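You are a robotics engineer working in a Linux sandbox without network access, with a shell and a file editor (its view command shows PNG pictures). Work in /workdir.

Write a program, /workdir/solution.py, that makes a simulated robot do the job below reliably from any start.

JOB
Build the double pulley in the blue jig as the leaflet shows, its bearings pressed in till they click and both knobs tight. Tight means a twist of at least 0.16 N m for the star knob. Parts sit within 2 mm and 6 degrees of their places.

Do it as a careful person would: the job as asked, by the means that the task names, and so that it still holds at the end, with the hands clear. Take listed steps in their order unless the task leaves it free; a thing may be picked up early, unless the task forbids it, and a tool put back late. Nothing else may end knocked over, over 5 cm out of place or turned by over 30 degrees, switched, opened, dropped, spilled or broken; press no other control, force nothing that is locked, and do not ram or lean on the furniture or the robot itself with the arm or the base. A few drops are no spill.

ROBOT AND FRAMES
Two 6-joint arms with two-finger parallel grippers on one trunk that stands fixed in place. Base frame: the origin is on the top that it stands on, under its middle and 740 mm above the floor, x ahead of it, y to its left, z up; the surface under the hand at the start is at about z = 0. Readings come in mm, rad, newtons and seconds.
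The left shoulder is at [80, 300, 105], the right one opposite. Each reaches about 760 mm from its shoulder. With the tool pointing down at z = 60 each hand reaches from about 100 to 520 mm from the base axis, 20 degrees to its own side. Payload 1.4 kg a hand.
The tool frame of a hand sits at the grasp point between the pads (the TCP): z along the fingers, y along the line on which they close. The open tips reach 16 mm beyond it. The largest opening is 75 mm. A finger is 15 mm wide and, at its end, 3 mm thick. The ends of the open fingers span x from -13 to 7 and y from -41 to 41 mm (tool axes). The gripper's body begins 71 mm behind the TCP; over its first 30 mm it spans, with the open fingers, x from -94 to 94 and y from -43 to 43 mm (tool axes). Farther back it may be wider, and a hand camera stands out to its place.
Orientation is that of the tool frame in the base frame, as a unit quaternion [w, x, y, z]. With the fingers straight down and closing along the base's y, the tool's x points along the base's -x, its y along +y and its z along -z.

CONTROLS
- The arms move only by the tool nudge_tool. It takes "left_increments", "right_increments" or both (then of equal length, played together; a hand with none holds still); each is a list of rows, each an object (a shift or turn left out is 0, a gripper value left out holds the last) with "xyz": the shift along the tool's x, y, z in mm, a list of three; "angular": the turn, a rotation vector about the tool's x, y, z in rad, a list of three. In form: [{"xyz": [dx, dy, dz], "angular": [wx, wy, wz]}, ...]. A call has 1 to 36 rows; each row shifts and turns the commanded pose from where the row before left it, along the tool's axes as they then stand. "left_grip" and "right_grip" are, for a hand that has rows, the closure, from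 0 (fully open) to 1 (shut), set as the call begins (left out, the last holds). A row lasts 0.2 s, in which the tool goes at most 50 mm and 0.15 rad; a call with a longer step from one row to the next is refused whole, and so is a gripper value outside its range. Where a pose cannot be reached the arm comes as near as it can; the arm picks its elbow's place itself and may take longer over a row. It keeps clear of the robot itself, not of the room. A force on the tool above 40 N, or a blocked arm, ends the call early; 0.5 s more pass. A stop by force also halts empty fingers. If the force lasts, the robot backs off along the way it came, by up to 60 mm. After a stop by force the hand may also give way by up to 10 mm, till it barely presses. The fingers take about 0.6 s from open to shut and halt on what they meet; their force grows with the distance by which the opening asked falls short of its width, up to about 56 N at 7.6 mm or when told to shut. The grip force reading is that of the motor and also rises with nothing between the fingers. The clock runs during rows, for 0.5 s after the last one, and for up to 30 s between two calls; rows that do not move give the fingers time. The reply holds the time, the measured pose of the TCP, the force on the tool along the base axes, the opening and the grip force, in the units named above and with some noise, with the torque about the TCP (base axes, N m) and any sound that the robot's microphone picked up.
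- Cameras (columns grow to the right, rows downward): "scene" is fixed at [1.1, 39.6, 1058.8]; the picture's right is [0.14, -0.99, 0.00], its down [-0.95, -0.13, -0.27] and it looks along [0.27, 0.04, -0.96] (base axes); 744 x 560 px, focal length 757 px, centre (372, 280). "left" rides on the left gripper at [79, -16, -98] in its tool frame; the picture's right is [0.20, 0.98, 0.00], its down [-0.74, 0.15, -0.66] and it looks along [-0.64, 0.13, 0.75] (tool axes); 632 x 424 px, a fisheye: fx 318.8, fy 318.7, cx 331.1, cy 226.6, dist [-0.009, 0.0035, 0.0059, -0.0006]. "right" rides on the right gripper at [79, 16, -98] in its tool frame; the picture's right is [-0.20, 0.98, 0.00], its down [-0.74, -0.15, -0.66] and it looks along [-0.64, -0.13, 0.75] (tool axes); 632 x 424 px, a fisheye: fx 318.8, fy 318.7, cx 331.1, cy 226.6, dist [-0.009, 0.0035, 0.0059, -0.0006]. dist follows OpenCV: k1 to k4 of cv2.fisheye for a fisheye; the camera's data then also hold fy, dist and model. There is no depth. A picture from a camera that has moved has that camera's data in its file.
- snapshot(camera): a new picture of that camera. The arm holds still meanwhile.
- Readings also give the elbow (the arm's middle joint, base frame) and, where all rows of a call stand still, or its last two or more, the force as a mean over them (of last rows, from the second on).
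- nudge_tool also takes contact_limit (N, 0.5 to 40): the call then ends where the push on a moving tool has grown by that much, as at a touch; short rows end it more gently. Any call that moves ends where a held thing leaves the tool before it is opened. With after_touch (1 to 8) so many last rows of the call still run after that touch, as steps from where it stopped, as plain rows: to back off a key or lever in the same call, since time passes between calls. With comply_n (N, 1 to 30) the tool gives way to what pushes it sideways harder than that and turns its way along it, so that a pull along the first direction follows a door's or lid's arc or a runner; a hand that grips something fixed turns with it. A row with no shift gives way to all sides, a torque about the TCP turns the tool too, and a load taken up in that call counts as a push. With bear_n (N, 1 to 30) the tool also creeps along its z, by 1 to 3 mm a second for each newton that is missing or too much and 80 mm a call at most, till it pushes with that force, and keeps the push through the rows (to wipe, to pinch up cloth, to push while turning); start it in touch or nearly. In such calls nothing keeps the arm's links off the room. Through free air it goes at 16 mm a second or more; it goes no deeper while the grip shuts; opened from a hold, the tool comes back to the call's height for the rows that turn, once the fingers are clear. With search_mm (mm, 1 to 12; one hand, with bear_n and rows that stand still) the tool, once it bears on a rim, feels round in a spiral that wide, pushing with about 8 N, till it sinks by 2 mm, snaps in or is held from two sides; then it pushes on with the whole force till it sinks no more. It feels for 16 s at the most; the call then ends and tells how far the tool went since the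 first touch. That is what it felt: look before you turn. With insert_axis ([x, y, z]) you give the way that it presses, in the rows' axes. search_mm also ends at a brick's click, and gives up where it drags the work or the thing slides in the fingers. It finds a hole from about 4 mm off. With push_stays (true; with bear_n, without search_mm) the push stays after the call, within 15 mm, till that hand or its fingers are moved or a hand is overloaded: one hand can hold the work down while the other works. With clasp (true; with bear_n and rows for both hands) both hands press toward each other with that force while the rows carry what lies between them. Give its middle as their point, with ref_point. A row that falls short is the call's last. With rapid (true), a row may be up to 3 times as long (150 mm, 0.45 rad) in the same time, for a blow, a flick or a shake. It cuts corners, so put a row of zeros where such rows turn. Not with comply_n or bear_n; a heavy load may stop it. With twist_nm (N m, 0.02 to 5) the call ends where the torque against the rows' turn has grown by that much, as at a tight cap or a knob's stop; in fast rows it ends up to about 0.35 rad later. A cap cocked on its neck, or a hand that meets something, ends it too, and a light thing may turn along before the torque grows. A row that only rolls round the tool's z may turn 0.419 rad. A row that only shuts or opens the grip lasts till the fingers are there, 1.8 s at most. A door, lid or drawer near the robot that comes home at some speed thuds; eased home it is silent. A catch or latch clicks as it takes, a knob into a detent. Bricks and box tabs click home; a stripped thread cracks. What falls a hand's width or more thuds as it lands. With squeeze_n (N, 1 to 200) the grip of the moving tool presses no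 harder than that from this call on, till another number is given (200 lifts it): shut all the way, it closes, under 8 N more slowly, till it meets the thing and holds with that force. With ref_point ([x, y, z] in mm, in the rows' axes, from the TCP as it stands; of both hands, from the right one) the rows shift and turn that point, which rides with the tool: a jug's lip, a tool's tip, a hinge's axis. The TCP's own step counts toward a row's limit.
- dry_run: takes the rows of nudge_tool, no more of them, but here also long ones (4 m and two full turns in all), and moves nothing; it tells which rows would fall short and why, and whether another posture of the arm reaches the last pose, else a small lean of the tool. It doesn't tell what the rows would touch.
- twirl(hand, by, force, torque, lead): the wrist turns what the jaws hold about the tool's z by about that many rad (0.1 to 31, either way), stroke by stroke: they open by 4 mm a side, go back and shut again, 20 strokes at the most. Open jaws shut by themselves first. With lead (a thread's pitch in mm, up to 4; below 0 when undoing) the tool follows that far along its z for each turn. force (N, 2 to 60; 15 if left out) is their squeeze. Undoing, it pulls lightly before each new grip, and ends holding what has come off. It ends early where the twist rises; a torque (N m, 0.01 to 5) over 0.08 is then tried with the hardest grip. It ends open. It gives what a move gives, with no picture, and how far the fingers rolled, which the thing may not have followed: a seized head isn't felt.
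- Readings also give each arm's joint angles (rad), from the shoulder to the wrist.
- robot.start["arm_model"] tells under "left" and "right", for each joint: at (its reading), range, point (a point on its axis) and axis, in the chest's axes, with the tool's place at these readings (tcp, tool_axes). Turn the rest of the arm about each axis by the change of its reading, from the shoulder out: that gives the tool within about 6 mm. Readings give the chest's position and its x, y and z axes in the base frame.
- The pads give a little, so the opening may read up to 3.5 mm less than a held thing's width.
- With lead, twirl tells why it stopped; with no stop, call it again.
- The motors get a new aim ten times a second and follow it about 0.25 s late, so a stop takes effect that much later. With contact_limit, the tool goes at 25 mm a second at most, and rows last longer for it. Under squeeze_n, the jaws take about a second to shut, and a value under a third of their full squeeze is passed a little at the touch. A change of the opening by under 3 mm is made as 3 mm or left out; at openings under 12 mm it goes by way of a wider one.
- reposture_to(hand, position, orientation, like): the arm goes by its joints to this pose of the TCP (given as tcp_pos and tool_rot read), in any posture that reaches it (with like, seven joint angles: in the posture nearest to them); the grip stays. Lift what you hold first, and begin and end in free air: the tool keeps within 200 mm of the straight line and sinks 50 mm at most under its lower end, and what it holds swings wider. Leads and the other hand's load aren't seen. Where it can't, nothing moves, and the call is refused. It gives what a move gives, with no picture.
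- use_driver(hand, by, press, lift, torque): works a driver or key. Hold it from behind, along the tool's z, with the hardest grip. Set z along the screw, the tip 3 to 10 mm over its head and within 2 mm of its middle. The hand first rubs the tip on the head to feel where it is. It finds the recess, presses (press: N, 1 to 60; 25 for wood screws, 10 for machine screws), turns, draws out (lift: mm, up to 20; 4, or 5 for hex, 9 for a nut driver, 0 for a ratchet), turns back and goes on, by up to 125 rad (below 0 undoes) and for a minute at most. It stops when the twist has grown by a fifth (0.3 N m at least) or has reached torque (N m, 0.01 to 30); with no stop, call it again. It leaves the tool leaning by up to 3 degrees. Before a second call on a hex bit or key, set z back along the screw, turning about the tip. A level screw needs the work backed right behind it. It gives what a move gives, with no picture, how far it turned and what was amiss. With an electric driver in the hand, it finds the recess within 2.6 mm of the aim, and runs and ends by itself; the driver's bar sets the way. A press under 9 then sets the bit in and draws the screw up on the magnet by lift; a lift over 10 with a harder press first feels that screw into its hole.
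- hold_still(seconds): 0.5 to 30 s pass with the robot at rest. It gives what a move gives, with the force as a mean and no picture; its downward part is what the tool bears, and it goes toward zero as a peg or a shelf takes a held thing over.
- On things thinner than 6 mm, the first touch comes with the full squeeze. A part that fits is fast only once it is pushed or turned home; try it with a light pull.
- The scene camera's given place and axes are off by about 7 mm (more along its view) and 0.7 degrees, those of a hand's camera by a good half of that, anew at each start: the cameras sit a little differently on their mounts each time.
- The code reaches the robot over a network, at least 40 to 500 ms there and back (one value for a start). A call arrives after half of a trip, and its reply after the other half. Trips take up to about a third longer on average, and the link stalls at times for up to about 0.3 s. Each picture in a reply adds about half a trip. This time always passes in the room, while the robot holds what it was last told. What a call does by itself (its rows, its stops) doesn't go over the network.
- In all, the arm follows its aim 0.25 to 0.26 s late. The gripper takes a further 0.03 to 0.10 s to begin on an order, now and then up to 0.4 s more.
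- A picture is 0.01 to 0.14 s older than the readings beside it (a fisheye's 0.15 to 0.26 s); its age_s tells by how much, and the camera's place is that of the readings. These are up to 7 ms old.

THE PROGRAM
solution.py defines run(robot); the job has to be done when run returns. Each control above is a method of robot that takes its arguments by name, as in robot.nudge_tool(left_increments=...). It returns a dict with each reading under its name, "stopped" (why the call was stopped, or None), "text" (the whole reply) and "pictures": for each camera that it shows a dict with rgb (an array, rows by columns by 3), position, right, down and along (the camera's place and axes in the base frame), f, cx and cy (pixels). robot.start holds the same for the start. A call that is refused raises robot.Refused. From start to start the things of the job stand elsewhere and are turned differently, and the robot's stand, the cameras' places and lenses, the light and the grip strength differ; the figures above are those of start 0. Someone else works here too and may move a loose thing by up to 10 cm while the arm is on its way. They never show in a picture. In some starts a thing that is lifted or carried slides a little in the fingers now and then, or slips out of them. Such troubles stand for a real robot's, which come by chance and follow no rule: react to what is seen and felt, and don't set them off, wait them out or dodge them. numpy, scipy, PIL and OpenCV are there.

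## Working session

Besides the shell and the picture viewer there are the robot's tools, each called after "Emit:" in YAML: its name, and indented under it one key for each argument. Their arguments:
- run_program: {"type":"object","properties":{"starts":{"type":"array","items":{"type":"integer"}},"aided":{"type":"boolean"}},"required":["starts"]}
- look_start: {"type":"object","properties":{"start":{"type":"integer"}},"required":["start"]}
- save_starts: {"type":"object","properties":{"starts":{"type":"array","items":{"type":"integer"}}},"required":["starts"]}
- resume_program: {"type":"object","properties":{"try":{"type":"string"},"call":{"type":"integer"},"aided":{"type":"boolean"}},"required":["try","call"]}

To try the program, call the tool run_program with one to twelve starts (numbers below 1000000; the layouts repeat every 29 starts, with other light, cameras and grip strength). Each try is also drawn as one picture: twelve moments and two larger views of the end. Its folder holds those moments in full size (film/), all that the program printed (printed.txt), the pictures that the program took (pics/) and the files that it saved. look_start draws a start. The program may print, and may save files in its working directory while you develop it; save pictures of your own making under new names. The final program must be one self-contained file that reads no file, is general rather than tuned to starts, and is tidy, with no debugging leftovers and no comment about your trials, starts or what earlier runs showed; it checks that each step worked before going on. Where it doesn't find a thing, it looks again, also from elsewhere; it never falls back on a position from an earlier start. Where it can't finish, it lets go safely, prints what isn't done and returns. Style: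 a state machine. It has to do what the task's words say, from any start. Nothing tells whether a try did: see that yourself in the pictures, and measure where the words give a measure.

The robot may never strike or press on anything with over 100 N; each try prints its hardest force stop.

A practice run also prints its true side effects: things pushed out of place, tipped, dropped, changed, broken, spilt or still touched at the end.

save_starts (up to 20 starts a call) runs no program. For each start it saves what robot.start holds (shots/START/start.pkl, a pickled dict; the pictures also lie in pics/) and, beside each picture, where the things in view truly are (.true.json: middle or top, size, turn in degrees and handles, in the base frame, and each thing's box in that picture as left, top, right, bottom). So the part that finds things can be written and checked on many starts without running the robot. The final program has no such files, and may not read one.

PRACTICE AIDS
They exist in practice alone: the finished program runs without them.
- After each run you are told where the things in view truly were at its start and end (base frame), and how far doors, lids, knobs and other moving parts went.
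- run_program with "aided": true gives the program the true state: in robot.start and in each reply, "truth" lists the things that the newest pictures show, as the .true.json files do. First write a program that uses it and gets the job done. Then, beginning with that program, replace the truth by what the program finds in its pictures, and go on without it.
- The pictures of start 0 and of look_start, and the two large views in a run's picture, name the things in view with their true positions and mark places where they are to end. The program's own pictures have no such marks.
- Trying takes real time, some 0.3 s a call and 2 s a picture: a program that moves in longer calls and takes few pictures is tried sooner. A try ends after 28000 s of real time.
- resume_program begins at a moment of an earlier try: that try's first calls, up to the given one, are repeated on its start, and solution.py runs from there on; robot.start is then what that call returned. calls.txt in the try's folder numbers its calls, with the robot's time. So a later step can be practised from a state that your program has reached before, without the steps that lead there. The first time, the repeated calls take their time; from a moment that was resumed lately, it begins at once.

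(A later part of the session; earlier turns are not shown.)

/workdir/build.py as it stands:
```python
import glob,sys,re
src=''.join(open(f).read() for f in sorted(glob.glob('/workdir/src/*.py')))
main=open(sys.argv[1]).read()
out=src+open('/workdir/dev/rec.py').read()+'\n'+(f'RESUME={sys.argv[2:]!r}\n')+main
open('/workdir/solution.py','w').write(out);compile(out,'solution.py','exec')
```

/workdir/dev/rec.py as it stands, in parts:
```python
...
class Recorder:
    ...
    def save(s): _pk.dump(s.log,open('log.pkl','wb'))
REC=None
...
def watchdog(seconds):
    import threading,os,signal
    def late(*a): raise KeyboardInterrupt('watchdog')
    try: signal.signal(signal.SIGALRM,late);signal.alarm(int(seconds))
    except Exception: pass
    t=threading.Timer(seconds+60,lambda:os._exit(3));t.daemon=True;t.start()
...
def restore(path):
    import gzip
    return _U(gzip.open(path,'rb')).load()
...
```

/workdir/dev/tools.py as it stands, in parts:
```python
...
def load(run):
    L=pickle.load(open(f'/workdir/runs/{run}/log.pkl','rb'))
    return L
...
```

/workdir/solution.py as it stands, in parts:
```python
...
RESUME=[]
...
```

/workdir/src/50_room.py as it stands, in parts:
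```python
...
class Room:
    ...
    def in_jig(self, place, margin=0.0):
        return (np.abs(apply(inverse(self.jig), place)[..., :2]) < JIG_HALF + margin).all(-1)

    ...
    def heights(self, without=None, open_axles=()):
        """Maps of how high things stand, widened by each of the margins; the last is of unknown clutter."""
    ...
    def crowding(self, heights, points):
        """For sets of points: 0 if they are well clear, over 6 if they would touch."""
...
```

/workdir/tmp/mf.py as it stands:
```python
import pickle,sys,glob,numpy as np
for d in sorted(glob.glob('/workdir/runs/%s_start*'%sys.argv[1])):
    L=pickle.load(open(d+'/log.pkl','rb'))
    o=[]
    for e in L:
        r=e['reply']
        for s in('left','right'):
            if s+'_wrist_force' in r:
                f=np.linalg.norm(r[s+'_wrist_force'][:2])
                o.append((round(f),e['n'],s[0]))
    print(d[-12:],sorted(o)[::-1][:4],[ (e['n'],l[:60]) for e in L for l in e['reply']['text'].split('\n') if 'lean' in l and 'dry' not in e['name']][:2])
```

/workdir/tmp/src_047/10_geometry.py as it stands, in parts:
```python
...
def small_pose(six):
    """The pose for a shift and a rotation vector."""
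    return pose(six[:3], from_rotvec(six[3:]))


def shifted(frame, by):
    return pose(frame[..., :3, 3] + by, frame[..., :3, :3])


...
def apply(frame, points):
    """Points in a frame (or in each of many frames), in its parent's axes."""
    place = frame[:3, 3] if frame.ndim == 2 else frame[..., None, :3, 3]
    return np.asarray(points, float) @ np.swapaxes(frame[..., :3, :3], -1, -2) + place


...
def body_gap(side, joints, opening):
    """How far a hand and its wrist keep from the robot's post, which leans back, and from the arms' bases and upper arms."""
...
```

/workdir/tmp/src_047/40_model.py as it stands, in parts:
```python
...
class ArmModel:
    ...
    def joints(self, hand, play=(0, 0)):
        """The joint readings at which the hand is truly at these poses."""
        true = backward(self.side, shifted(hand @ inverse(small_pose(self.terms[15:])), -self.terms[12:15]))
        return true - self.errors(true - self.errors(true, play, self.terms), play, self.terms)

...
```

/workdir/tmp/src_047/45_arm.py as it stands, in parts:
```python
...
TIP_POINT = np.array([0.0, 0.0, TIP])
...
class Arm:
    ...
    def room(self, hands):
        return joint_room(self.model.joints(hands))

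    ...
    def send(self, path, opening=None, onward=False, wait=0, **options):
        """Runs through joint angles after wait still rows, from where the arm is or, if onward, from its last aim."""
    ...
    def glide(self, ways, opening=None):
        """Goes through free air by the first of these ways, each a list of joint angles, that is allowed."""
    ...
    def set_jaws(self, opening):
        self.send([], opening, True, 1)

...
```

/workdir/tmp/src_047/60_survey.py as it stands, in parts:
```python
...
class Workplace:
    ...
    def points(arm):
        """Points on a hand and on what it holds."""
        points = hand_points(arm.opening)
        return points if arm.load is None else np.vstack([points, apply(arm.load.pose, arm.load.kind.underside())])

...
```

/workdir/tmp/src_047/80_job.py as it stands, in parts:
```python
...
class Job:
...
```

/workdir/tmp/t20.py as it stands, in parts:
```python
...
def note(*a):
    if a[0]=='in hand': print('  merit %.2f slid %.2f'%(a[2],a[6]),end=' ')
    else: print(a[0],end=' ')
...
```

Emit:
run_program:
  starts: [330,337,338,339,340,341,342,343,344,345,346,347]
  aided: true

```text
start 330: the program ran to its end; ended at 1103 s after 713 calls; force stops 0; side effects: none; picture: runs/056_start330/film.png
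truly, at the start (base frame, mm): side plate middle [271.0, 452.0, 18.0], turned -60.0 degrees; side plate middle [349.0, 496.0, 18.0], turned -60.0 degrees; axle bolt middle [276.0, 328.0, 26.0], turned 35.0 degrees; flanged bush middle [179.0, 98.0, 5.0], turned -157.0 degrees; pulley wheel middle [217.0, -4.0, 8.0], turned -50.0 degrees; spacer middle [242.0, 86.0, 4.0], turned -14.0 degrees; washer middle [297.0, -270.0, 17.0], turned -108.0 degrees; axle bolt middle [228.0, 237.0, 26.0], turned 174.0 degrees; flanged bush middle [420.0, 201.0, 5.0], turned 26.0 degrees; pulley wheel middle [433.0, -209.0, 8.0], turned 100.0 degrees; spacer middle [138.0, -289.0, 4.0], turned -142.0 degrees; washer middle [347.0, -286.0, 17.0], turned -108.0 degrees; ball bearing middle [307.0, -92.0, 5.0], turned -43.0 degrees; star knob middle [394.0, 125.0, 11.0], turned -154.0 degrees; ball bearing middle [213.0, 151.0, 5.0], turned -180.0 degrees; star knob middle [101.0, -14.0, 11.0], turned 135.0 degrees
truly, at the end (base frame, mm): side plate middle [328.0, 125.0, 18.0], turned -90.0 degrees; side plate middle [328.0, 126.0, 48.0], turned -91.0 degrees; pulley wheel middle [328.0, 165.0, 30.0], turned -26.0 degrees; washer middle [328.0, 165.0, 51.0], turned -55.0 degrees; axle bolt middle [328.0, 165.0, 36.0], turned 144.0 degrees; pulley wheel middle [328.0, 85.0, 30.0], turned 164.0 degrees; washer middle [328.0, 85.0, 51.0], turned -97.0 degrees; star knob middle [328.0, 86.0, 64.0], turned 107.0 degrees; star knob middle [329.0, 166.0, 64.0], turned 47.0 degrees; washer pegs middle [322.0, -278.0, 10.0], turned -108.0 degrees; plate rest middle [310.0, 474.0, 8.0], turned -60.0 degrees; enamel mug middle [568.0, -405.0, 40.0], turned 50.0 degrees; hex key middle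 [548.0, -235.0, 3.0], turned -115.0 degrees; notebook middle [608.0, 475.0, 7.0], turned -84.0 degrees; pulley leaflet middle [578.0, 101.0, 133.0], turned -86.0 degrees; tape measure middle [638.0, -205.0, 33.0], turned -70.0 degrees
Done.

start 337: the program ran to its end; ended at 990 s after 627 calls; force stops 0; side effects: none; picture: runs/056_start337/film.png
truly, at the start (base frame, mm): side plate middle [249.0, 271.0, 18.0], turned -95.0 degrees; side plate middle [339.0, 263.0, 18.0], turned -95.0 degrees; axle bolt middle [352.0, 441.0, 26.0], turned 54.0 degrees; flanged bush middle [140.0, 11.0, 5.0], turned 156.0 degrees; pulley wheel middle [438.0, 46.0, 8.0], turned 19.0 degrees; spacer middle [459.0, -317.0, 4.0], turned 82.0 degrees; washer middle [347.0, -236.0, 17.0], turned -110.0 degrees; axle bolt middle [251.0, 86.0, 26.0], turned 176.0 degrees; flanged bush middle [188.0, 128.0, 5.0], turned -58.0 degrees; pulley wheel middle [445.0, -73.0, 8.0], turned 20.0 degrees; spacer middle [290.0, -322.0, 4.0], turned 110.0 degrees; washer middle [395.0, -254.0, 17.0], turned -110.0 degrees; ball bearing middle [211.0, 17.0, 5.0], turned -125.0 degrees; star knob middle [253.0, -98.0, 11.0], turned -84.0 degrees; ball bearing middle [470.0, -151.0, 5.0], turned 77.0 degrees; star knob middle [429.0, 230.0, 11.0], turned -111.0 degrees
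truly, at the end (base frame, mm): side plate middle [328.0, 24.0, 18.0], turned -90.0 degrees; side plate middle [328.0, 24.0, 48.0], turned -90.0 degrees; pulley wheel middle [328.0, 65.0, 30.0], turned 18.0 degrees; washer middle [328.0, -15.0, 51.0], turned -119.0 degrees; pulley wheel middle [328.0, -15.0, 30.0], turned 20.0 degrees; washer middle [328.0, 65.0, 51.0], turned -160.0 degrees; star knob middle [329.0, 65.0, 64.0], turned -7.0 degrees; star knob middle [327.0, -14.0, 64.0], turned 125.0 degrees; plate rest middle [294.0, 267.0, 8.0], turned -95.0 degrees; washer pegs middle [371.0, -245.0, 10.0], turned -110.0 degrees; hex key middle [548.0, -335.0, 3.0], turned -115.0 degrees; pencil middle [538.0, 545.0, 4.0], turned -75.0 degrees; notebook middle [608.0, 375.0, 7.0], turned -84.0 degrees; enamel mug middle [568.0, -505.0, 40.0], turned 50.0 degrees; duct tape middle [648.0, 545.0, 24.0], turned -90.0 degrees; tape measure middle [638.0, -305.0, 33.0], turned -70.0 degrees
Done.

start 338: the program ran to its end; ended at 1300 s after 704 calls; force stops 0; side effects: none; picture: runs/056_start338/film.png
truly, at the start (base frame, mm): side plate middle [342.0, 258.0, 18.0], turned -82.0 degrees; side plate middle [431.0, 271.0, 18.0], turned -82.0 degrees; axle bolt middle [83.0, 168.0, 26.0], turned 89.0 degrees; flanged bush middle [420.0, 101.0, 5.0], turned -12.0 degrees; pulley wheel middle [236.0, -231.0, 8.0], turned -171.0 degrees; spacer middle [347.0, -369.0, 4.0], turned -39.0 degrees; washer middle [176.0, -432.0, 17.0], turned -84.0 degrees; axle bolt middle [464.0, -15.0, 26.0], turned -146.0 degrees; flanged bush middle [376.0, -211.0, 5.0], turned 74.0 degrees; pulley wheel middle [471.0, -330.0, 8.0], turned 0.0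 degrees; spacer middle [435.0, -399.0, 4.0], turned 54.0 degrees; washer middle [228.0, -427.0, 17.0], turned -84.0 degrees; ball bearing middle [415.0, -147.0, 5.0], turned 13.0 degrees; star knob middle [247.0, -92.0, 11.0], turned 102.0 degrees; ball bearing middle [308.0, -245.0, 5.0], turned 1.0 degrees; star knob middle [386.0, -295.0, 11.0], turned -149.0 degrees
truly, at the end (base frame, mm): side plate middle [329.0, -75.0, 18.0], turned -90.0 degrees; side plate middle [328.0, -75.0, 48.0], turned -90.0 degrees; axle bolt middle [328.0, -115.0, 36.0], turned 143.0 degrees; pulley wheel middle [328.0, -35.0, 30.0], turned -151.0 degrees; axle bolt middle [328.0, -35.0, 36.0], turned -156.0 degrees; pulley wheel middle [328.0, -115.0, 30.0], turned 37.0 degrees; washer middle [328.0, -115.0, 51.0], turned -84.0 degrees; star knob middle [328.0, -114.0, 64.0], turned 114.0 degrees; star knob middle [327.0, -35.0, 64.0], turned 177.0 degrees; washer pegs middle [202.0, -429.0, 10.0], turned -84.0 degrees; plate rest middle [387.0, 264.0, 8.0], turned -82.0 degrees; hex key middle [548.0, -435.0, 3.0], turned -115.0 degrees; pencil middle [538.0, 445.0, 4.0], turned -75.0 degrees; notebook middle [608.0, 275.0, 7.0], turned -84.0 degrees; tape measure middle [638.0, -405.0, 33.0], turned -70.0 degrees; enamel mug middle [568.0, -605.0, 40.0], turned 50.0 degrees
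Done.

start 339: the program ran to its end; ended at 1002 s after 645 calls; force stops 0; side effects: none; picture: runs/056_start339/film.png
truly, at the start (base frame, mm): side plate middle [308.0, 320.0, 18.0], turned -94.0 degrees; side plate middle [397.0, 314.0, 18.0], turned -94.0 degrees; axle bolt middle [429.0, -90.0, 26.0], turned -114.0 degrees; flanged bush middle [450.0, 6.0, 5.0], turned 74.0 degrees; pulley wheel middle [217.0, -366.0, 8.0], turned 71.0 degrees; spacer middle [220.0, -116.0, 4.0], turned 97.0 degrees; washer middle [368.0, -293.0, 17.0], turned -62.0 degrees; axle bolt middle [210.0, 136.0, 26.0], turned -18.0 degrees; flanged bush middle [215.0, 476.0, 5.0], turned -41.0 degrees; pulley wheel middle [432.0, 109.0, 8.0], turned 8.0 degrees; spacer middle [284.0, -266.0, 4.0], turned 131.0 degrees; washer middle [414.0, -269.0, 17.0], turned -62.0 degrees; ball bearing middle [250.0, -21.0, 5.0], turned -174.0 degrees; star knob middle [202.0, 48.0, 11.0], turned -69.0 degrees; ball bearing middle [172.0, -263.0, 5.0], turned 108.0 degrees; star knob middle [361.0, -188.0, 11.0], turned 133.0 degrees
truly, at the end (base frame, mm): side plate middle [328.0, 25.0, 18.0], turned -90.0 degrees; side plate middle [328.0, 25.0, 48.0], turned -90.0 degrees; axle bolt middle [328.0, -15.0, 36.0], turned -96.0 degrees; pulley wheel middle [328.0, -15.0, 30.0], turned 1.0 degrees; washer middle [328.0, -15.0, 51.0], turned -126.0 degrees; pulley wheel middle [328.0, 65.0, 30.0], turned 44.0 degrees; washer middle [328.0, 65.0, 51.0], turned -46.0 degrees; star knob middle [328.0, 64.0, 64.0], turned -115.0 degrees; star knob middle [327.0, -14.0, 64.0], turned 121.0 degrees; plate rest middle [353.0, 317.0, 8.0], turned -94.0 degrees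; washer pegs middle [391.0, -281.0, 10.0], turned -62.0 degrees; hex key middle [548.0, -335.0, 3.0], turned -115.0 degrees; pencil middle [538.0, 545.0, 4.0], turned -75.0 degrees; enamel mug middle [568.0, -505.0, 40.0], turned 50.0 degrees; notebook middle [608.0, 375.0, 7.0], turned -84.0 degrees; tape measure middle [638.0, -305.0, 33.0], turned -70.0 degrees
Setback: the spacer does not show under the hand
Done.

start 340: the program ran to its end; ended at 949 s after 660 calls; force stops 0; side effects: none; picture: runs/056_start340/film.png
truly, at the start (base frame, mm): side plate middle [192.0, 410.0, 18.0], turned -111.0 degrees; side plate middle [276.0, 377.0, 18.0], turned -111.0 degrees; axle bolt middle [129.0, 190.0, 26.0], turned 62.0 degrees; flanged bush middle [346.0, 228.0, 5.0], turned -108.0 degrees; pulley wheel middle [456.0, -239.0, 8.0], turned 101.0 degrees; spacer middle [387.0, -117.0, 4.0], turned -37.0 degrees; washer middle [190.0, -237.0, 17.0], turned -125.0 degrees; axle bolt middle [437.0, 347.0, 26.0], turned 106.0 degrees; flanged bush middle [445.0, 103.0, 5.0], turned -83.0 degrees; pulley wheel middle [230.0, 30.0, 8.0], turned 43.0 degrees; spacer middle [365.0, -385.0, 4.0], turned 55.0 degrees; washer middle [232.0, -266.0, 17.0], turned -125.0 degrees; ball bearing middle [438.0, 21.0, 5.0], turned -53.0 degrees; star knob middle [173.0, 130.0, 11.0], turned 4.0 degrees; ball bearing middle [361.0, -67.0, 5.0], turned 17.0 degrees; star knob middle [450.0, -114.0, 11.0], turned 90.0 degrees
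truly, at the end (base frame, mm): side plate middle [329.0, 75.0, 48.0], turned -90.0 degrees; side plate middle [328.0, 75.0, 18.0], turned -91.0 degrees; pulley wheel middle [328.0, 35.0, 30.0], turned -51.0 degrees; washer middle [328.0, 115.0, 51.0], turned -127.0 degrees; axle bolt middle [328.0, 35.0, 36.0], turned 83.0 degrees; pulley wheel middle [328.0, 115.0, 30.0], turned 68.0 degrees; washer middle [328.0, 35.0, 51.0], turned 173.0 degrees; star knob middle [329.0, 115.0, 64.0], turned -24.0 degrees; star knob middle [329.0, 35.0, 64.0], turned 17.0 degrees; plate rest middle [234.0, 394.0, 8.0], turned -111.0 degrees; washer pegs middle [211.0, -252.0, 10.0], turned -125.0 degrees; hex key middle [548.0, -285.0, 3.0], turned -115.0 degrees; enamel mug middle [568.0, -455.0, 40.0], turned 50.0 degrees; notebook middle [608.0, 425.0, 7.0], turned -84.0 degrees; tape measure middle [638.0, -255.0, 33.0], turned -70.0 degrees; pencil middle [538.0, 595.0, 4.0], turned -75.0 degrees
Setback: the flanged bush does not show under the hand
Done.

start 341: the program ran to its end; ended at 901 s after 687 calls; force stops 0; side effects: none; picture: runs/056_start341/film.png
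truly, at the start (base frame, mm): side plate middle [338.0, 398.0, 18.0], turned -118.0 degrees; side plate middle [418.0, 356.0, 18.0], turned -118.0 degrees; axle bolt middle [391.0, 199.0, 26.0], turned -11.0 degrees; flanged bush middle [333.0, 512.0, 5.0], turned 63.0 degrees; pulley wheel middle [261.0, -38.0, 8.0], turned -87.0 degrees; spacer middle [473.0, -42.0, 4.0], turned 8.0 degrees; washer middle [217.0, -199.0, 17.0], turned -77.0 degrees; axle bolt middle [323.0, 8.0, 26.0], turned 24.0 degrees; flanged bush middle [212.0, 59.0, 5.0], turned -128.0 degrees; pulley wheel middle [261.0, -324.0, 8.0], turned -38.0 degrees; spacer middle [430.0, -189.0, 4.0], turned 157.0 degrees; washer middle [268.0, -187.0, 17.0], turned -77.0 degrees; ball bearing middle [404.0, -296.0, 5.0], turned -12.0 degrees; star knob middle [271.0, 240.0, 11.0], turned -119.0 degrees; ball bearing middle [379.0, -29.0, 5.0], turned -34.0 degrees; star knob middle [324.0, -111.0, 11.0], turned -115.0 degrees
truly, at the end (base frame, mm): side plate middle [328.0, 125.0, 18.0], turned -90.0 degrees; side plate middle [328.0, 125.0, 48.0], turned -90.0 degrees; pulley wheel middle [328.0, 165.0, 30.0], turned -65.0 degrees; washer middle [328.0, 165.0, 51.0], turned -76.0 degrees; pulley wheel middle [328.0, 85.0, 30.0], turned -1.0 degrees; washer middle [328.0, 85.0, 51.0], turned -59.0 degrees; star knob middle [327.0, 164.0, 64.0], turned -133.0 degrees; star knob middle [328.0, 86.0, 64.0], turned 92.0 degrees; plate rest middle [378.0, 377.0, 8.0], turned -118.0 degrees; washer pegs middle [242.0, -193.0, 10.0], turned -77.0 degrees; enamel mug middle [568.0, -405.0, 40.0], turned 50.0 degrees; hex key middle [548.0, -235.0, 3.0], turned -115.0 degrees; notebook middle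 [608.0, 475.0, 7.0], turned -84.0 degrees; pulley leaflet middle [610.0, 152.0, 133.0], turned -88.0 degrees; pencil middle [538.0, 645.0, 4.0], turned -75.0 degrees; tape measure middle [638.0, -205.0, 33.0], turned -70.0 degrees
Setback: the star knob does not show under the hand
Done.

start 342: the program ran to its end; ended at 934 s after 705 calls; force stops 0; side effects: none; picture: runs/056_start342/film.png
truly, at the start (base frame, mm): side plate middle [299.0, 465.0, 18.0], turned -82.0 degrees; side plate middle [388.0, 478.0, 18.0], turned -82.0 degrees; axle bolt middle [89.0, 417.0, 26.0], turned -148.0 degrees; flanged bush middle [393.0, 327.0, 5.0], turned 166.0 degrees; pulley wheel middle [345.0, -50.0, 8.0], turned -150.0 degrees; spacer middle [418.0, 140.0, 4.0], turned -145.0 degrees; washer middle [232.0, -267.0, 17.0], turned -67.0 degrees; axle bolt middle [459.0, 254.0, 26.0], turned 27.0 degrees; flanged bush middle [207.0, 179.0, 5.0], turned -47.0 degrees; pulley wheel middle [142.0, -32.0, 8.0], turned 140.0 degrees; spacer middle [249.0, 84.0, 4.0], turned -43.0 degrees; washer middle [280.0, -247.0, 17.0], turned -67.0 degrees; ball bearing middle [438.0, -43.0, 5.0], turned 5.0 degrees; star knob middle [313.0, 296.0, 11.0], turned -30.0 degrees; ball bearing middle [399.0, 202.0, 5.0], turned -10.0 degrees; star knob middle [371.0, -150.0, 11.0], turned -10.0 degrees
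truly, at the end (base frame, mm): side plate middle [328.0, 125.0, 48.0], turned -91.0 degrees; side plate middle [328.0, 125.0, 18.0], turned -90.0 degrees; pulley wheel middle [328.0, 85.0, 30.0], turned 133.0 degrees; washer middle [328.0, 165.0, 51.0], turned -69.0 degrees; pulley wheel middle [328.0, 165.0, 30.0], turned 163.0 degrees; washer middle [328.0, 85.0, 51.0], turned -111.0 degrees; star knob middle [328.0, 164.0, 64.0], turned -96.0 degrees; star knob middle [327.0, 84.0, 64.0], turned -124.0 degrees; washer pegs middle [256.0, -257.0, 10.0], turned -67.0 degrees; plate rest middle [343.0, 471.0, 8.0], turned -82.0 degrees; enamel mug middle [568.0, -405.0, 40.0], turned 50.0 degrees; hex key middle [548.0, -235.0, 3.0], turned -115.0 degrees; notebook middle [608.0, 475.0, 7.0], turned -84.0 degrees; pulley leaflet middle [602.0, 137.0, 133.0], turned -87.0 degrees; tape measure middle [638.0, -205.0, 33.0], turned -70.0 degrees; pencil middle [538.0, 645.0, 4.0], turned -75.0 degrees
Setback: the grip on the flanged bush is 25 mm wide
Done.

start 343: the program ran to its end; ended at 994 s after 718 calls; force stops 0; side effects: none; picture: runs/056_start343/film.png
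truly, at the start (base frame, mm): side plate middle [321.0, 504.0, 18.0], turned -98.0 degrees; side plate middle [410.0, 491.0, 18.0], turned -98.0 degrees; axle bolt middle [189.0, -46.0, 26.0], turned -35.0 degrees; flanged bush middle [245.0, 316.0, 5.0], turned -164.0 degrees; pulley wheel middle [258.0, -71.0, 8.0], turned 2.0 degrees; spacer middle [118.0, -155.0, 4.0], turned -129.0 degrees; washer middle [326.0, -278.0, 17.0], turned -82.0 degrees; axle bolt middle [336.0, 309.0, 26.0], turned 73.0 degrees; flanged bush middle [517.0, 350.0, 5.0], turned 109.0 degrees; pulley wheel middle [392.0, -148.0, 8.0], turned 94.0 degrees; spacer middle [405.0, -7.0, 4.0], turned -115.0 degrees; washer middle [378.0, -270.0, 17.0], turned -82.0 degrees; ball bearing middle [129.0, -26.0, 5.0], turned -13.0 degrees; star knob middle [229.0, 199.0, 11.0], turned 131.0 degrees; ball bearing middle [181.0, 119.0, 5.0], turned -91.0 degrees; star knob middle [463.0, -220.0, 11.0], turned 137.0 degrees
truly, at the end (base frame, mm): side plate middle [328.0, 125.0, 18.0], turned -90.0 degrees; side plate middle [328.0, 124.0, 48.0], turned -90.0 degrees; pulley wheel middle [328.0, 165.0, 30.0], turned 24.0 degrees; washer middle [328.0, 85.0, 51.0], turned -139.0 degrees; pulley wheel middle [328.0, 85.0, 30.0], turned 32.0 degrees; star knob middle [328.0, 166.0, 64.0], turned 88.0 degrees; star knob middle [328.0, 84.0, 64.0], turned -73.0 degrees; washer pegs middle [352.0, -274.0, 10.0], turned -82.0 degrees; plate rest middle [365.0, 497.0, 8.0], turned -98.0 degrees; enamel mug middle [568.0, -405.0, 40.0], turned 50.0 degrees; hex key middle [548.0, -235.0, 3.0], turned -115.0 degrees; tape measure middle [638.0, -205.0, 33.0], turned -70.0 degrees; notebook middle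 [608.0, 475.0, 7.0], turned -84.0 degrees; pencil middle [538.0, 645.0, 4.0], turned -75.0 degrees; pulley leaflet middle [599.0, 88.0, 133.0], turned -96.0 degrees
Setback: the flanged bush slipped out of the left hand
Done.

start 344: the program ran to its end; ended at 814 s after 611 calls; force stops 0; side effects: none; picture: runs/056_start344/film.png
truly, at the start (base frame, mm): side plate middle [243.0, 347.0, 18.0], turned -99.0 degrees; side plate middle [331.0, 333.0, 18.0], turned -99.0 degrees; axle bolt middle [334.0, 114.0, 26.0], turned -161.0 degrees; flanged bush middle [249.0, 129.0, 5.0], turned 43.0 degrees; pulley wheel middle [37.0, -135.0, 8.0], turned 158.0 degrees; spacer middle [214.0, -243.0, 4.0], turned 165.0 degrees; washer middle [262.0, -387.0, 17.0], turned -97.0 degrees; axle bolt middle [404.0, 116.0, 26.0], turned 64.0 degrees; flanged bush middle [163.0, 88.0, 5.0], turned 91.0 degrees; pulley wheel middle [128.0, -163.0, 8.0], turned 109.0 degrees; spacer middle [155.0, -444.0, 4.0], turned -67.0 degrees; washer middle [313.0, -393.0, 17.0], turned -97.0 degrees; ball bearing middle [424.0, -111.0, 5.0], turned 144.0 degrees; star knob middle [384.0, -25.0, 11.0], turned -96.0 degrees; ball bearing middle [367.0, -291.0, 5.0], turned 26.0 degrees; star knob middle [288.0, -171.0, 11.0], turned -23.0 degrees
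truly, at the end (base frame, mm): side plate middle [278.0, -25.0, 48.0], turned -90.0 degrees; side plate middle [278.0, -25.0, 18.0], turned -90.0 degrees; pulley wheel middle [278.0, -65.0, 30.0], turned 166.0 degrees; washer middle [278.0, 15.0, 51.0], turned -144.0 degrees; pulley wheel middle [278.0, 15.0, 30.0], turned 128.0 degrees; washer middle [278.0, -65.0, 50.0], turned -90.0 degrees; star knob middle [277.0, -64.0, 64.0], turned 125.0 degrees; star knob middle [278.0, 14.0, 64.0], turned -90.0 degrees; plate rest middle [287.0, 340.0, 8.0], turned -99.0 degrees; washer pegs middle [287.0, -390.0, 10.0], turned -97.0 degrees; hex key middle [498.0, -385.0, 3.0], turned -115.0 degrees; pencil middle [488.0, 495.0, 4.0], turned -75.0 degrees; tape measure middle [588.0, -355.0, 33.0], turned -70.0 degrees; enamel mug middle [518.0, -555.0, 40.0], turned 50.0 degrees; notebook middle [558.0, 325.0, 7.0], turned -84.0 degrees; insulating tape middle [618.0, -475.0, 10.0], turned -90.0 degrees
Done.

start 345: the program ran to its end; ended at 888 s after 658 calls; force stops 0; side effects: none; picture: runs/056_start345/film.png
truly, at the start (base frame, mm): side plate middle [189.0, 457.0, 18.0], turned -70.0 degrees; side plate middle [273.0, 488.0, 18.0], turned -70.0 degrees; axle bolt middle [414.0, 297.0, 26.0], turned 1.0 degrees; flanged bush middle [469.0, 287.0, 5.0], turned -106.0 degrees; pulley wheel middle [273.0, -100.0, 8.0], turned 174.0 degrees; spacer middle [191.0, 166.0, 4.0], turned 124.0 degrees; washer middle [350.0, -212.0, 17.0], turned -56.0 degrees; axle bolt middle [468.0, 140.0, 26.0], turned 42.0 degrees; flanged bush middle [425.0, 201.0, 5.0], turned 30.0 degrees; pulley wheel middle [123.0, -103.0, 8.0], turned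 30.0 degrees; spacer middle [368.0, -24.0, 4.0], turned -83.0 degrees; washer middle [393.0, -183.0, 17.0], turned -56.0 degrees; ball bearing middle [264.0, -17.0, 5.0], turned -24.0 degrees; star knob middle [453.0, -42.0, 11.0], turned -138.0 degrees; ball bearing middle [429.0, 57.0, 5.0], turned -127.0 degrees; star knob middle [250.0, 321.0, 11.0], turned -5.0 degrees
truly, at the end (base frame, mm): side plate middle [327.0, 125.0, 48.0], turned -90.0 degrees; side plate middle [328.0, 124.0, 18.0], turned -90.0 degrees; pulley wheel middle [328.0, 165.0, 30.0], turned -159.0 degrees; washer middle [328.0, 85.0, 51.0], turned -48.0 degrees; axle bolt middle [328.0, 85.0, 36.0], turned -37.0 degrees; pulley wheel middle [328.0, 85.0, 30.0], turned -28.0 degrees; washer middle [328.0, 165.0, 51.0], turned -24.0 degrees; star knob middle [327.0, 85.0, 64.0], turned 180.0 degrees; star knob middle [328.0, 164.0, 64.0], turned -97.0 degrees; plate rest middle [231.0, 473.0, 8.0], turned -70.0 degrees; washer pegs middle [372.0, -198.0, 10.0], turned -56.0 degrees; enamel mug middle [568.0, -405.0, 40.0], turned 50.0 degrees; hex key middle [548.0, -235.0, 3.0], turned -115.0 degrees; notebook middle [608.0, 475.0, 7.0], turned -84.0 degrees; pulley leaflet middle [606.0, 157.0, 133.0], turned -88.0 degrees; tape measure middle [638.0, -205.0, 33.0], turned -70.0 degrees
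Setback: the side plate slipped out of the left hand
Setback: the star knob does not show under the hand
Done.

start 346: the program ran to its end; ended at 1130 s after 669 calls; force stops 0; side effects: none; picture: runs/056_start346/film.png
truly, at the start (base frame, mm): side plate middle [293.0, 213.0, 18.0], turned -123.0 degrees; side plate middle [368.0, 163.0, 18.0], turned -123.0 degrees; axle bolt middle [141.0, -110.0, 26.0], turned -142.0 degrees; flanged bush middle [126.0, 2.0, 5.0], turned -127.0 degrees; pulley wheel middle [472.0, -448.0, 8.0], turned -78.0 degrees; spacer middle [392.0, -425.0, 4.0], turned -101.0 degrees; washer middle [192.0, -522.0, 17.0], turned -124.0 degrees; axle bolt middle [284.0, -3.0, 26.0], turned -1.0 degrees; flanged bush middle [423.0, -290.0, 5.0], turned -158.0 degrees; pulley wheel middle [208.0, -220.0, 8.0], turned -67.0 degrees; spacer middle [402.0, -369.0, 4.0], turned 60.0 degrees; washer middle [235.0, -551.0, 17.0], turned -124.0 degrees; ball bearing middle [250.0, -92.0, 5.0], turned 56.0 degrees; star knob middle [396.0, 9.0, 11.0], turned 131.0 degrees; ball bearing middle [189.0, -300.0, 5.0], turned 7.0 degrees; star knob middle [149.0, -423.0, 11.0], turned -26.0 degrees
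truly, at the end (base frame, mm): side plate middle [328.0, -175.0, 48.0], turned -90.0 degrees; side plate middle [328.0, -175.0, 18.0], turned -90.0 degrees; axle bolt middle [328.0, -215.0, 36.0], turned -157.0 degrees; flanged bush middle [328.0, -135.0, 24.0], turned -130.0 degrees; pulley wheel middle [328.0, -215.0, 30.0], turned -77.0 degrees; washer middle [328.0, -215.0, 51.0], turned -125.0 degrees; axle bolt middle [328.0, -135.0, 36.0], turned 24.0 degrees; pulley wheel middle [328.0, -135.0, 30.0], turned -69.0 degrees; washer middle [328.0, -135.0, 51.0], turned -126.0 degrees; ball bearing middle [328.0, -135.0, 33.0], turned 48.0 degrees; star knob middle [329.0, -135.0, 64.0], turned -2.0 degrees; ball bearing middle [328.0, -215.0, 34.0], turned 10.0 degrees; star knob middle [329.0, -216.0, 64.0], turned -49.0 degrees; pencil middle [538.0, 345.0, 4.0], turned -75.0 degrees; plate rest middle [330.0, 188.0, 8.0], turned -123.0 degrees; washer pegs middle [213.0, -537.0, 10.0], turned -124.0 degrees
Done.

start 347: the program ran to its end; ended at 1035 s after 659 calls; force stops 0; side effects: none; picture: runs/056_start347/film.png
truly, at the start (base frame, mm): side plate middle [231.0, 404.0, 18.0], turned -103.0 degrees; side plate middle [319.0, 384.0, 18.0], turned -103.0 degrees; axle bolt middle [382.0, 237.0, 26.0], turned 85.0 degrees; flanged bush middle [227.0, 93.0, 5.0], turned 4.0 degrees; pulley wheel middle [210.0, 0.0, 8.0], turned 15.0 degrees; spacer middle [367.0, -138.0, 4.0], turned 133.0 degrees; washer middle [232.0, -351.0, 17.0], turned -89.0 degrees; axle bolt middle [244.0, 296.0, 26.0], turned -33.0 degrees; flanged bush middle [254.0, 184.0, 5.0], turned -69.0 degrees; pulley wheel middle [439.0, 157.0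, 8.0], turned -73.0 degrees; spacer middle [443.0, -244.0, 4.0], turned 125.0 degrees; washer middle [284.0, -350.0, 17.0], turned -89.0 degrees; ball bearing middle [260.0, -141.0, 5.0], turned 50.0 degrees; star knob middle [449.0, 39.0, 11.0], turned 163.0 degrees; ball bearing middle [191.0, -441.0, 5.0], turned 149.0 degrees; star knob middle [322.0, -273.0, 11.0], turned 5.0 degrees
truly, at the end (base frame, mm): side plate middle [328.0, 25.0, 48.0], turned -90.0 degrees; side plate middle [328.0, 25.0, 18.0], turned -90.0 degrees; pulley wheel middle [328.0, 65.0, 30.0], turned 14.0 degrees; washer middle [328.0, 65.0, 51.0], turned -163.0 degrees; axle bolt middle [328.0, -15.0, 36.0], turned -97.0 degrees; pulley wheel middle [328.0, -15.0, 30.0], turned -128.0 degrees; washer middle [328.0, -15.0, 51.0], turned -90.0 degrees; star knob middle [327.0, 64.0, 64.0], turned -145.0 degrees; star knob middle [329.0, -15.0, 64.0], turned -19.0 degrees; washer pegs middle [258.0, -351.0, 10.0], turned -89.0 degrees; plate rest middle [275.0, 394.0, 8.0], turned -103.0 degrees; hex key middle [548.0, -335.0, 3.0], turned -115.0 degrees; enamel mug middle [568.0, -505.0, 40.0], turned 50.0 degrees; pencil middle [538.0, 545.0, 4.0], turned -75.0 degrees; notebook middle [608.0, 375.0, 7.0], turned -84.0 degrees; tape measure middle [638.0, -305.0, 33.0], turned -70.0 degrees
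Setback: the pulley wheel does not show under the hand
Done.
```

```bash
cd /workdir && cp tmp/final_056.py solution.py; python3 tmp/mf.py 056; cat runs/056_*/notes.txt | grep "robot:" | sed -E 's/^\[[^]]*\] +//; s/[-0-9.]+/N/g' | cut -c1-110 | sort | uniq -c | sort -rn | head -14; for d in runs/056_*; do echo -n "$(basename $d): pecks $(grep -c 'peck' $d/notes.txt) presses $(grep -c 'felt' $d/notes.txt) searches $(grep -c '>> search' $d/notes.txt) relays $(grep -c '>> relay' $d/notes.txt) maxcost "; grep ' DO ' $d/notes.txt | sed -E 's/.*(left|right) ([0-9.]+) (True|False).*/\2/' | sort -rn | head -3 | tr '\n' ' '; echo; done; grep -n -B12 "SETBACK" runs/056_start342/notes.txt | grep -v -E "fly|>>" | cut -c1-170
```

```text
056_start330 [(9, 575, 'r'), (9, 544, 'r'), (8, 578, 'r'), (8, 576, 'r')] []
056_start337 [(8, 318, 'r'), (8, 231, 'l'), (7, 601, 'l'), (7, 367, 'r')] []
056_start338 [(8, 516, 'l'), (8, 178, 'l'), (8, 68, 'r'), (7, 134, 'l')] []
056_start339 [(8, 514, 'r'), (8, 169, 'l'), (7, 72, 'r'), (6, 622, 'l')] []
056_start340 [(9, 640, 'r'), (9, 607, 'r'), (9, 605, 'r'), (9, 601, 'r')] []
056_start341 [(9, 510, 'l'), (8, 397, 'l'), (8, 388, 'l'), (8, 386, 'l')] []
056_start342 [(10, 548, 'r'), (9, 546, 'r'), (9, 544, 'r'), (9, 36, 'r')] []
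056_start343 [(8, 569, 'r'), (7, 565, 'r'), (7, 559, 'r'), (7, 556, 'r')] []
056_start344 [(7, 596, 'l'), (7, 579, 'l'), (7, 557, 'l'), (7, 12, 'l')] []
056_start345 [(9, 499, 'r'), (8, 590, 'r'), (8, 501, 'r'), (8, 330, 'l')] []
056_start346 [(9, 476, 'r'), (9, 469, 'r'), (8, 8, 'l'), (7, 43, 'r')] []
056_start347 [(8, 328, 'l'), (8, 12, 'l'), (7, 607, 'l'), (7, 446, 'l')] []
     36 robot: dry_run every row is in reach
     24 robot: nudge_tool heard: snap
     16 robot: nudge_tool stopped in row N (left hand): the torque grew by the amount asked
      7 robot: nudge_tool stopped in row N (right hand): the torque grew by the amount asked
      2 robot: nudge_tool stopped in row N (left hand): the held thing left the tool
056_start330: pecks 23 presses 2 searches 0 relays 1 maxcost 6.62 0.98 0.5 
056_start337: pecks 16 presses 3 searches 0 relays 0 maxcost 0.2 0.14 0.1 
056_start338: pecks 16 presses 4 searches 3 relays 1 maxcost 4.54 4.47 3.99 
056_start339: pecks 16 presses 3 searches 0 relays 0 maxcost 0.98 0.45 0.25 
056_start340: pecks 16 presses 2 searches 0 relays 0 maxcost 1.43 1.23 0.68 
056_start341: pecks 22 presses 2 searches 0 relays 1 maxcost 2.5 1.61 0.97 
056_start342: pecks 16 presses 3 searches 0 relays 2 maxcost 6.67 6.25 2.5 
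056_start343: pecks 20 presses 2 searches 2 relays 1 maxcost 8.12 2.5 1.09 
056_start344: pecks 17 presses 2 searches 0 relays 0 maxcost 1.26 0.3 0.2 
056_start345: pecks 17 presses 2 searches 1 relays 1 maxcost 2.71 1.76 1.25 
056_start346: pecks 18 presses 3 searches 0 relays 0 maxcost 1.84 1.56 1.45 
056_start347: pecks 16 presses 3 searches 0 relays 1 maxcost 2.5 0.63 0.24 
122-[169 232s 326] SEATED? side plate 0.8 [ 0.63 -0.02  0.37] <329,124 z16-19 y-90 t0>
125-[169 232s 327] CHECKPOINT choose
126-[169 232s 329] DO flanged bush on the left left 0.0 False [201.15 182.85] 0.0 pitch 0.0
129-[171 238s 333] look_at flanged bush 1.0 [ 0.27  0.54 -0.08]
131-[173 239s 335] look_at flanged bush 0.92 [ 0.97 -1.22  0.3 ]
132-[177 243s 337] grasp off [-0.32 -0.02 -0.51] <207,179 z0-9 y-47 t0>
133-[178 244s 337] gripped 24.6
134:[179 245s 338] SETBACK the grip on the flanged bush is 25 mm wide 
```

```bash
cd /workdir && cat tmp/m12.py; echo ------; cat tmp/m11.py; echo -----; grep -h "DROP" runs/*/notes.txt | grep -v INJ | sed -E 's/^\[[^]]*\] +//' | awk '{print $2,$3}' | sed 's/ \[.*//' | sort | uniq -c; grep -l INJECT runs/*/notes.txt | cut -d/ -f2 | cut -c1-3 | uniq -c | tr '\n' ' '; for d in runs/0[2-5]*; do if ! grep -q -i inject $d/solution.py; then grep -h "slipped" $d/printed.txt 2>/dev/null; fi; done | sed 's/slipped.*//' | sort | uniq -c
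```

```text
def print(*a,**k):
    import builtins
    builtins.print(*([" ".join(map(str,a))[:70]] if not k else a),**k)
_fly=Workplace.fly
COUNT=[]
def fly(self,arm,target,opening=None):
    _fly(self,arm,target,opening)
    if arm.load is None: return
    n=len(self.room.built);seed=int(abs(self.room.jig[0,3])*10)
    if arm.load is not None and arm.load.kind in KINDS and n not in COUNT and self.room.in_jig(target[:3,3],20) and n in np.random.default_rng(seed).permutation(16)[:5]:
        kind=arm.load.kind;COUNT.append(n)
        rng=np.random.default_rng(seed+n)
        amount=.1 if kind is PLATE else .4
        for _ in range(30):
            G=shifted(arm.hand,np.r_[rng.normal(0,22,2),0])@small_pose(np.r_[0,0,0,rng.uniform(-1,1,3)*[amount/2,amount,.4]])
            if arm.room(G)>.05 and body_gap(arm.side,arm.model.joints(G),75)>20 and apply(G,self.points(arm))[:,2].min()>70 and self.crowding(arm,G,self.room.heights(),75)<.5: arm.glide([arm.model.joints(G)]);break
        note('INJECT',kind.name,apply(arm.hand,TIP_POINT))
        arm.set_jaws(75);arm.set_jaws(0);arm.send([],None,True,1)
Workplace.fly=fly
def run(robot):
    global REC
    watchdog(7000);robot=REC=Recorder(robot,int(RESUME[1]) if RESUME else 0)
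    try:
        job=restore(f'/workdir/runs/{RESUME[0]}/ck_{RESUME[1]}.pkl') if RESUME else Job(robot)
        if RESUME: COUNT.append(len(job.room.built))
        job.MOST_SETBACKS=job.setbacks+12;job.MOST_ATTEMPTS=25
        job.run(job.choose if RESUME else None)
    except BaseException: print(_tb.format_exc()[-300:],flush=True)
    robot.save()
------
def run(robot):
    global REC
    watchdog(3000);robot=REC=Recorder(robot,int(RESUME[1]) if RESUME else 0)
    try:
        job=restore(f'/workdir/runs/{RESUME[0]}/ck_{RESUME[1]}.pkl')
        job.__dict__.setdefault('drags',0);[(a.__dict__.setdefault('barred',np.zeros((0,6))),a.model.__dict__.setdefault('base_yaw',0.)) for a in job.hands.arms]
        if not hasattr(job,'filled'):
            key=lambda s:(s.kind.name,s.axles,s.level)
            old={key(s) for ss in job.steps for s in ss}
            job.steps=leaflet_steps();job.filled=[s for ss in job.steps for s in ss if key(s) not in old];job.hidden=False
        job.MOST_SETBACKS=job.setbacks+5;job.MOST_ATTEMPTS=job.attempts+15
        left=[int(RESUME[2])];old_=Job.seated
        def seated(self):
            s=old_(self);left[0]-=1
            return s if left[0] else None
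        Job.seated=seated
        job.run(getattr(job,RESUME[3]) if RESUME[3:] else job.choose)
    except BaseException: print(_tb.format_exc()[-600:],flush=True)
    robot.save()
-----
     16 axle bolt
      9 ball bearing
     11 flanged bush
      7 pulley wheel
     19 side plate
      8 spacer
      7 star knob
      5 washer
      4 025       6 026       6 033       4 Setback: the axle bolt 
      1 Setback: the ball bearing 
      3 Setback: the flanged bush 
     10 Setback: the side plate 
      1 Setback: the star knob 
```

```bash
cd /workdir && cat > tmp/m15.py <<'E'
def print(*a,**k):
    import builtins
    if k or 'slipped' not in str(a): builtins.print(*([" ".join(map(str,a))[:70]] if not k else a),**k)
_fly=Workplace.fly
COUNT=[];WANT={2:3,11:5};JOB=[]
def fly(self,arm,target,opening=None):
    _fly(self,arm,target,opening)
    if arm.load is None: return
    n=len(self.room.built);seed=int(abs(self.room.jig[0,3])*10)
    if arm.load.kind in KINDS and COUNT.count(n)<WANT.get(n,0) and self.room.in_jig(target[:3,3],20):
        kind=arm.load.kind;COUNT.append(n)
        rng=np.random.default_rng(seed+len(COUNT))
        for _ in range(30):
            G=shifted(arm.hand,np.r_[rng.normal(0,35,2),0])@small_pose(np.r_[0,0,0,rng.uniform(-1,1,3)*[.05,.1,.5]])
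            if arm.room(G)>.05 and body_gap(arm.side,arm.model.joints(G),75)>20 and apply(G,self.points(arm))[:,2].min()>70 and self.crowding(arm,G,self.room.heights(),75)<.5: arm.glide([[arm.model.joints(G)]]);break
        note('INJECT',n,kind.name,apply(arm.hand,TIP_POINT))
        job=JOB[0];job.attempts=job.looks=job.drags=0;job.MOST_SETBACKS=job.setbacks+7;self.failed_grips=[]
        arm.set_jaws(75);arm.set_jaws(0);arm.send([],None,True,1)
Workplace.fly=fly
_seated=Job.seated
def seated(self):
    s=_seated(self)
    if len(self.filled)<12: return s
    print('reached 12 after',len(COUNT),'drops')
Job.seated=seated
def run(robot):
    global REC
    watchdog(3000);robot=REC=Recorder(robot,int(RESUME[1]) if RESUME else 0)
    try:
        job=restore(f'/workdir/runs/{RESUME[0]}/ck_{RESUME[1]}.pkl') if RESUME else Job(robot)
        JOB.append(job)
        job.MOST_SETBACKS=job.setbacks+7;job.MOST_ATTEMPTS=20;job.attempts=0
        job.run(job.choose if RESUME else None)
    except BaseException: print(_tb.format_exc()[-300:],flush=True)
    robot.save()
E
python3 build.py tmp/m15.py
```

```text
(no output)
```

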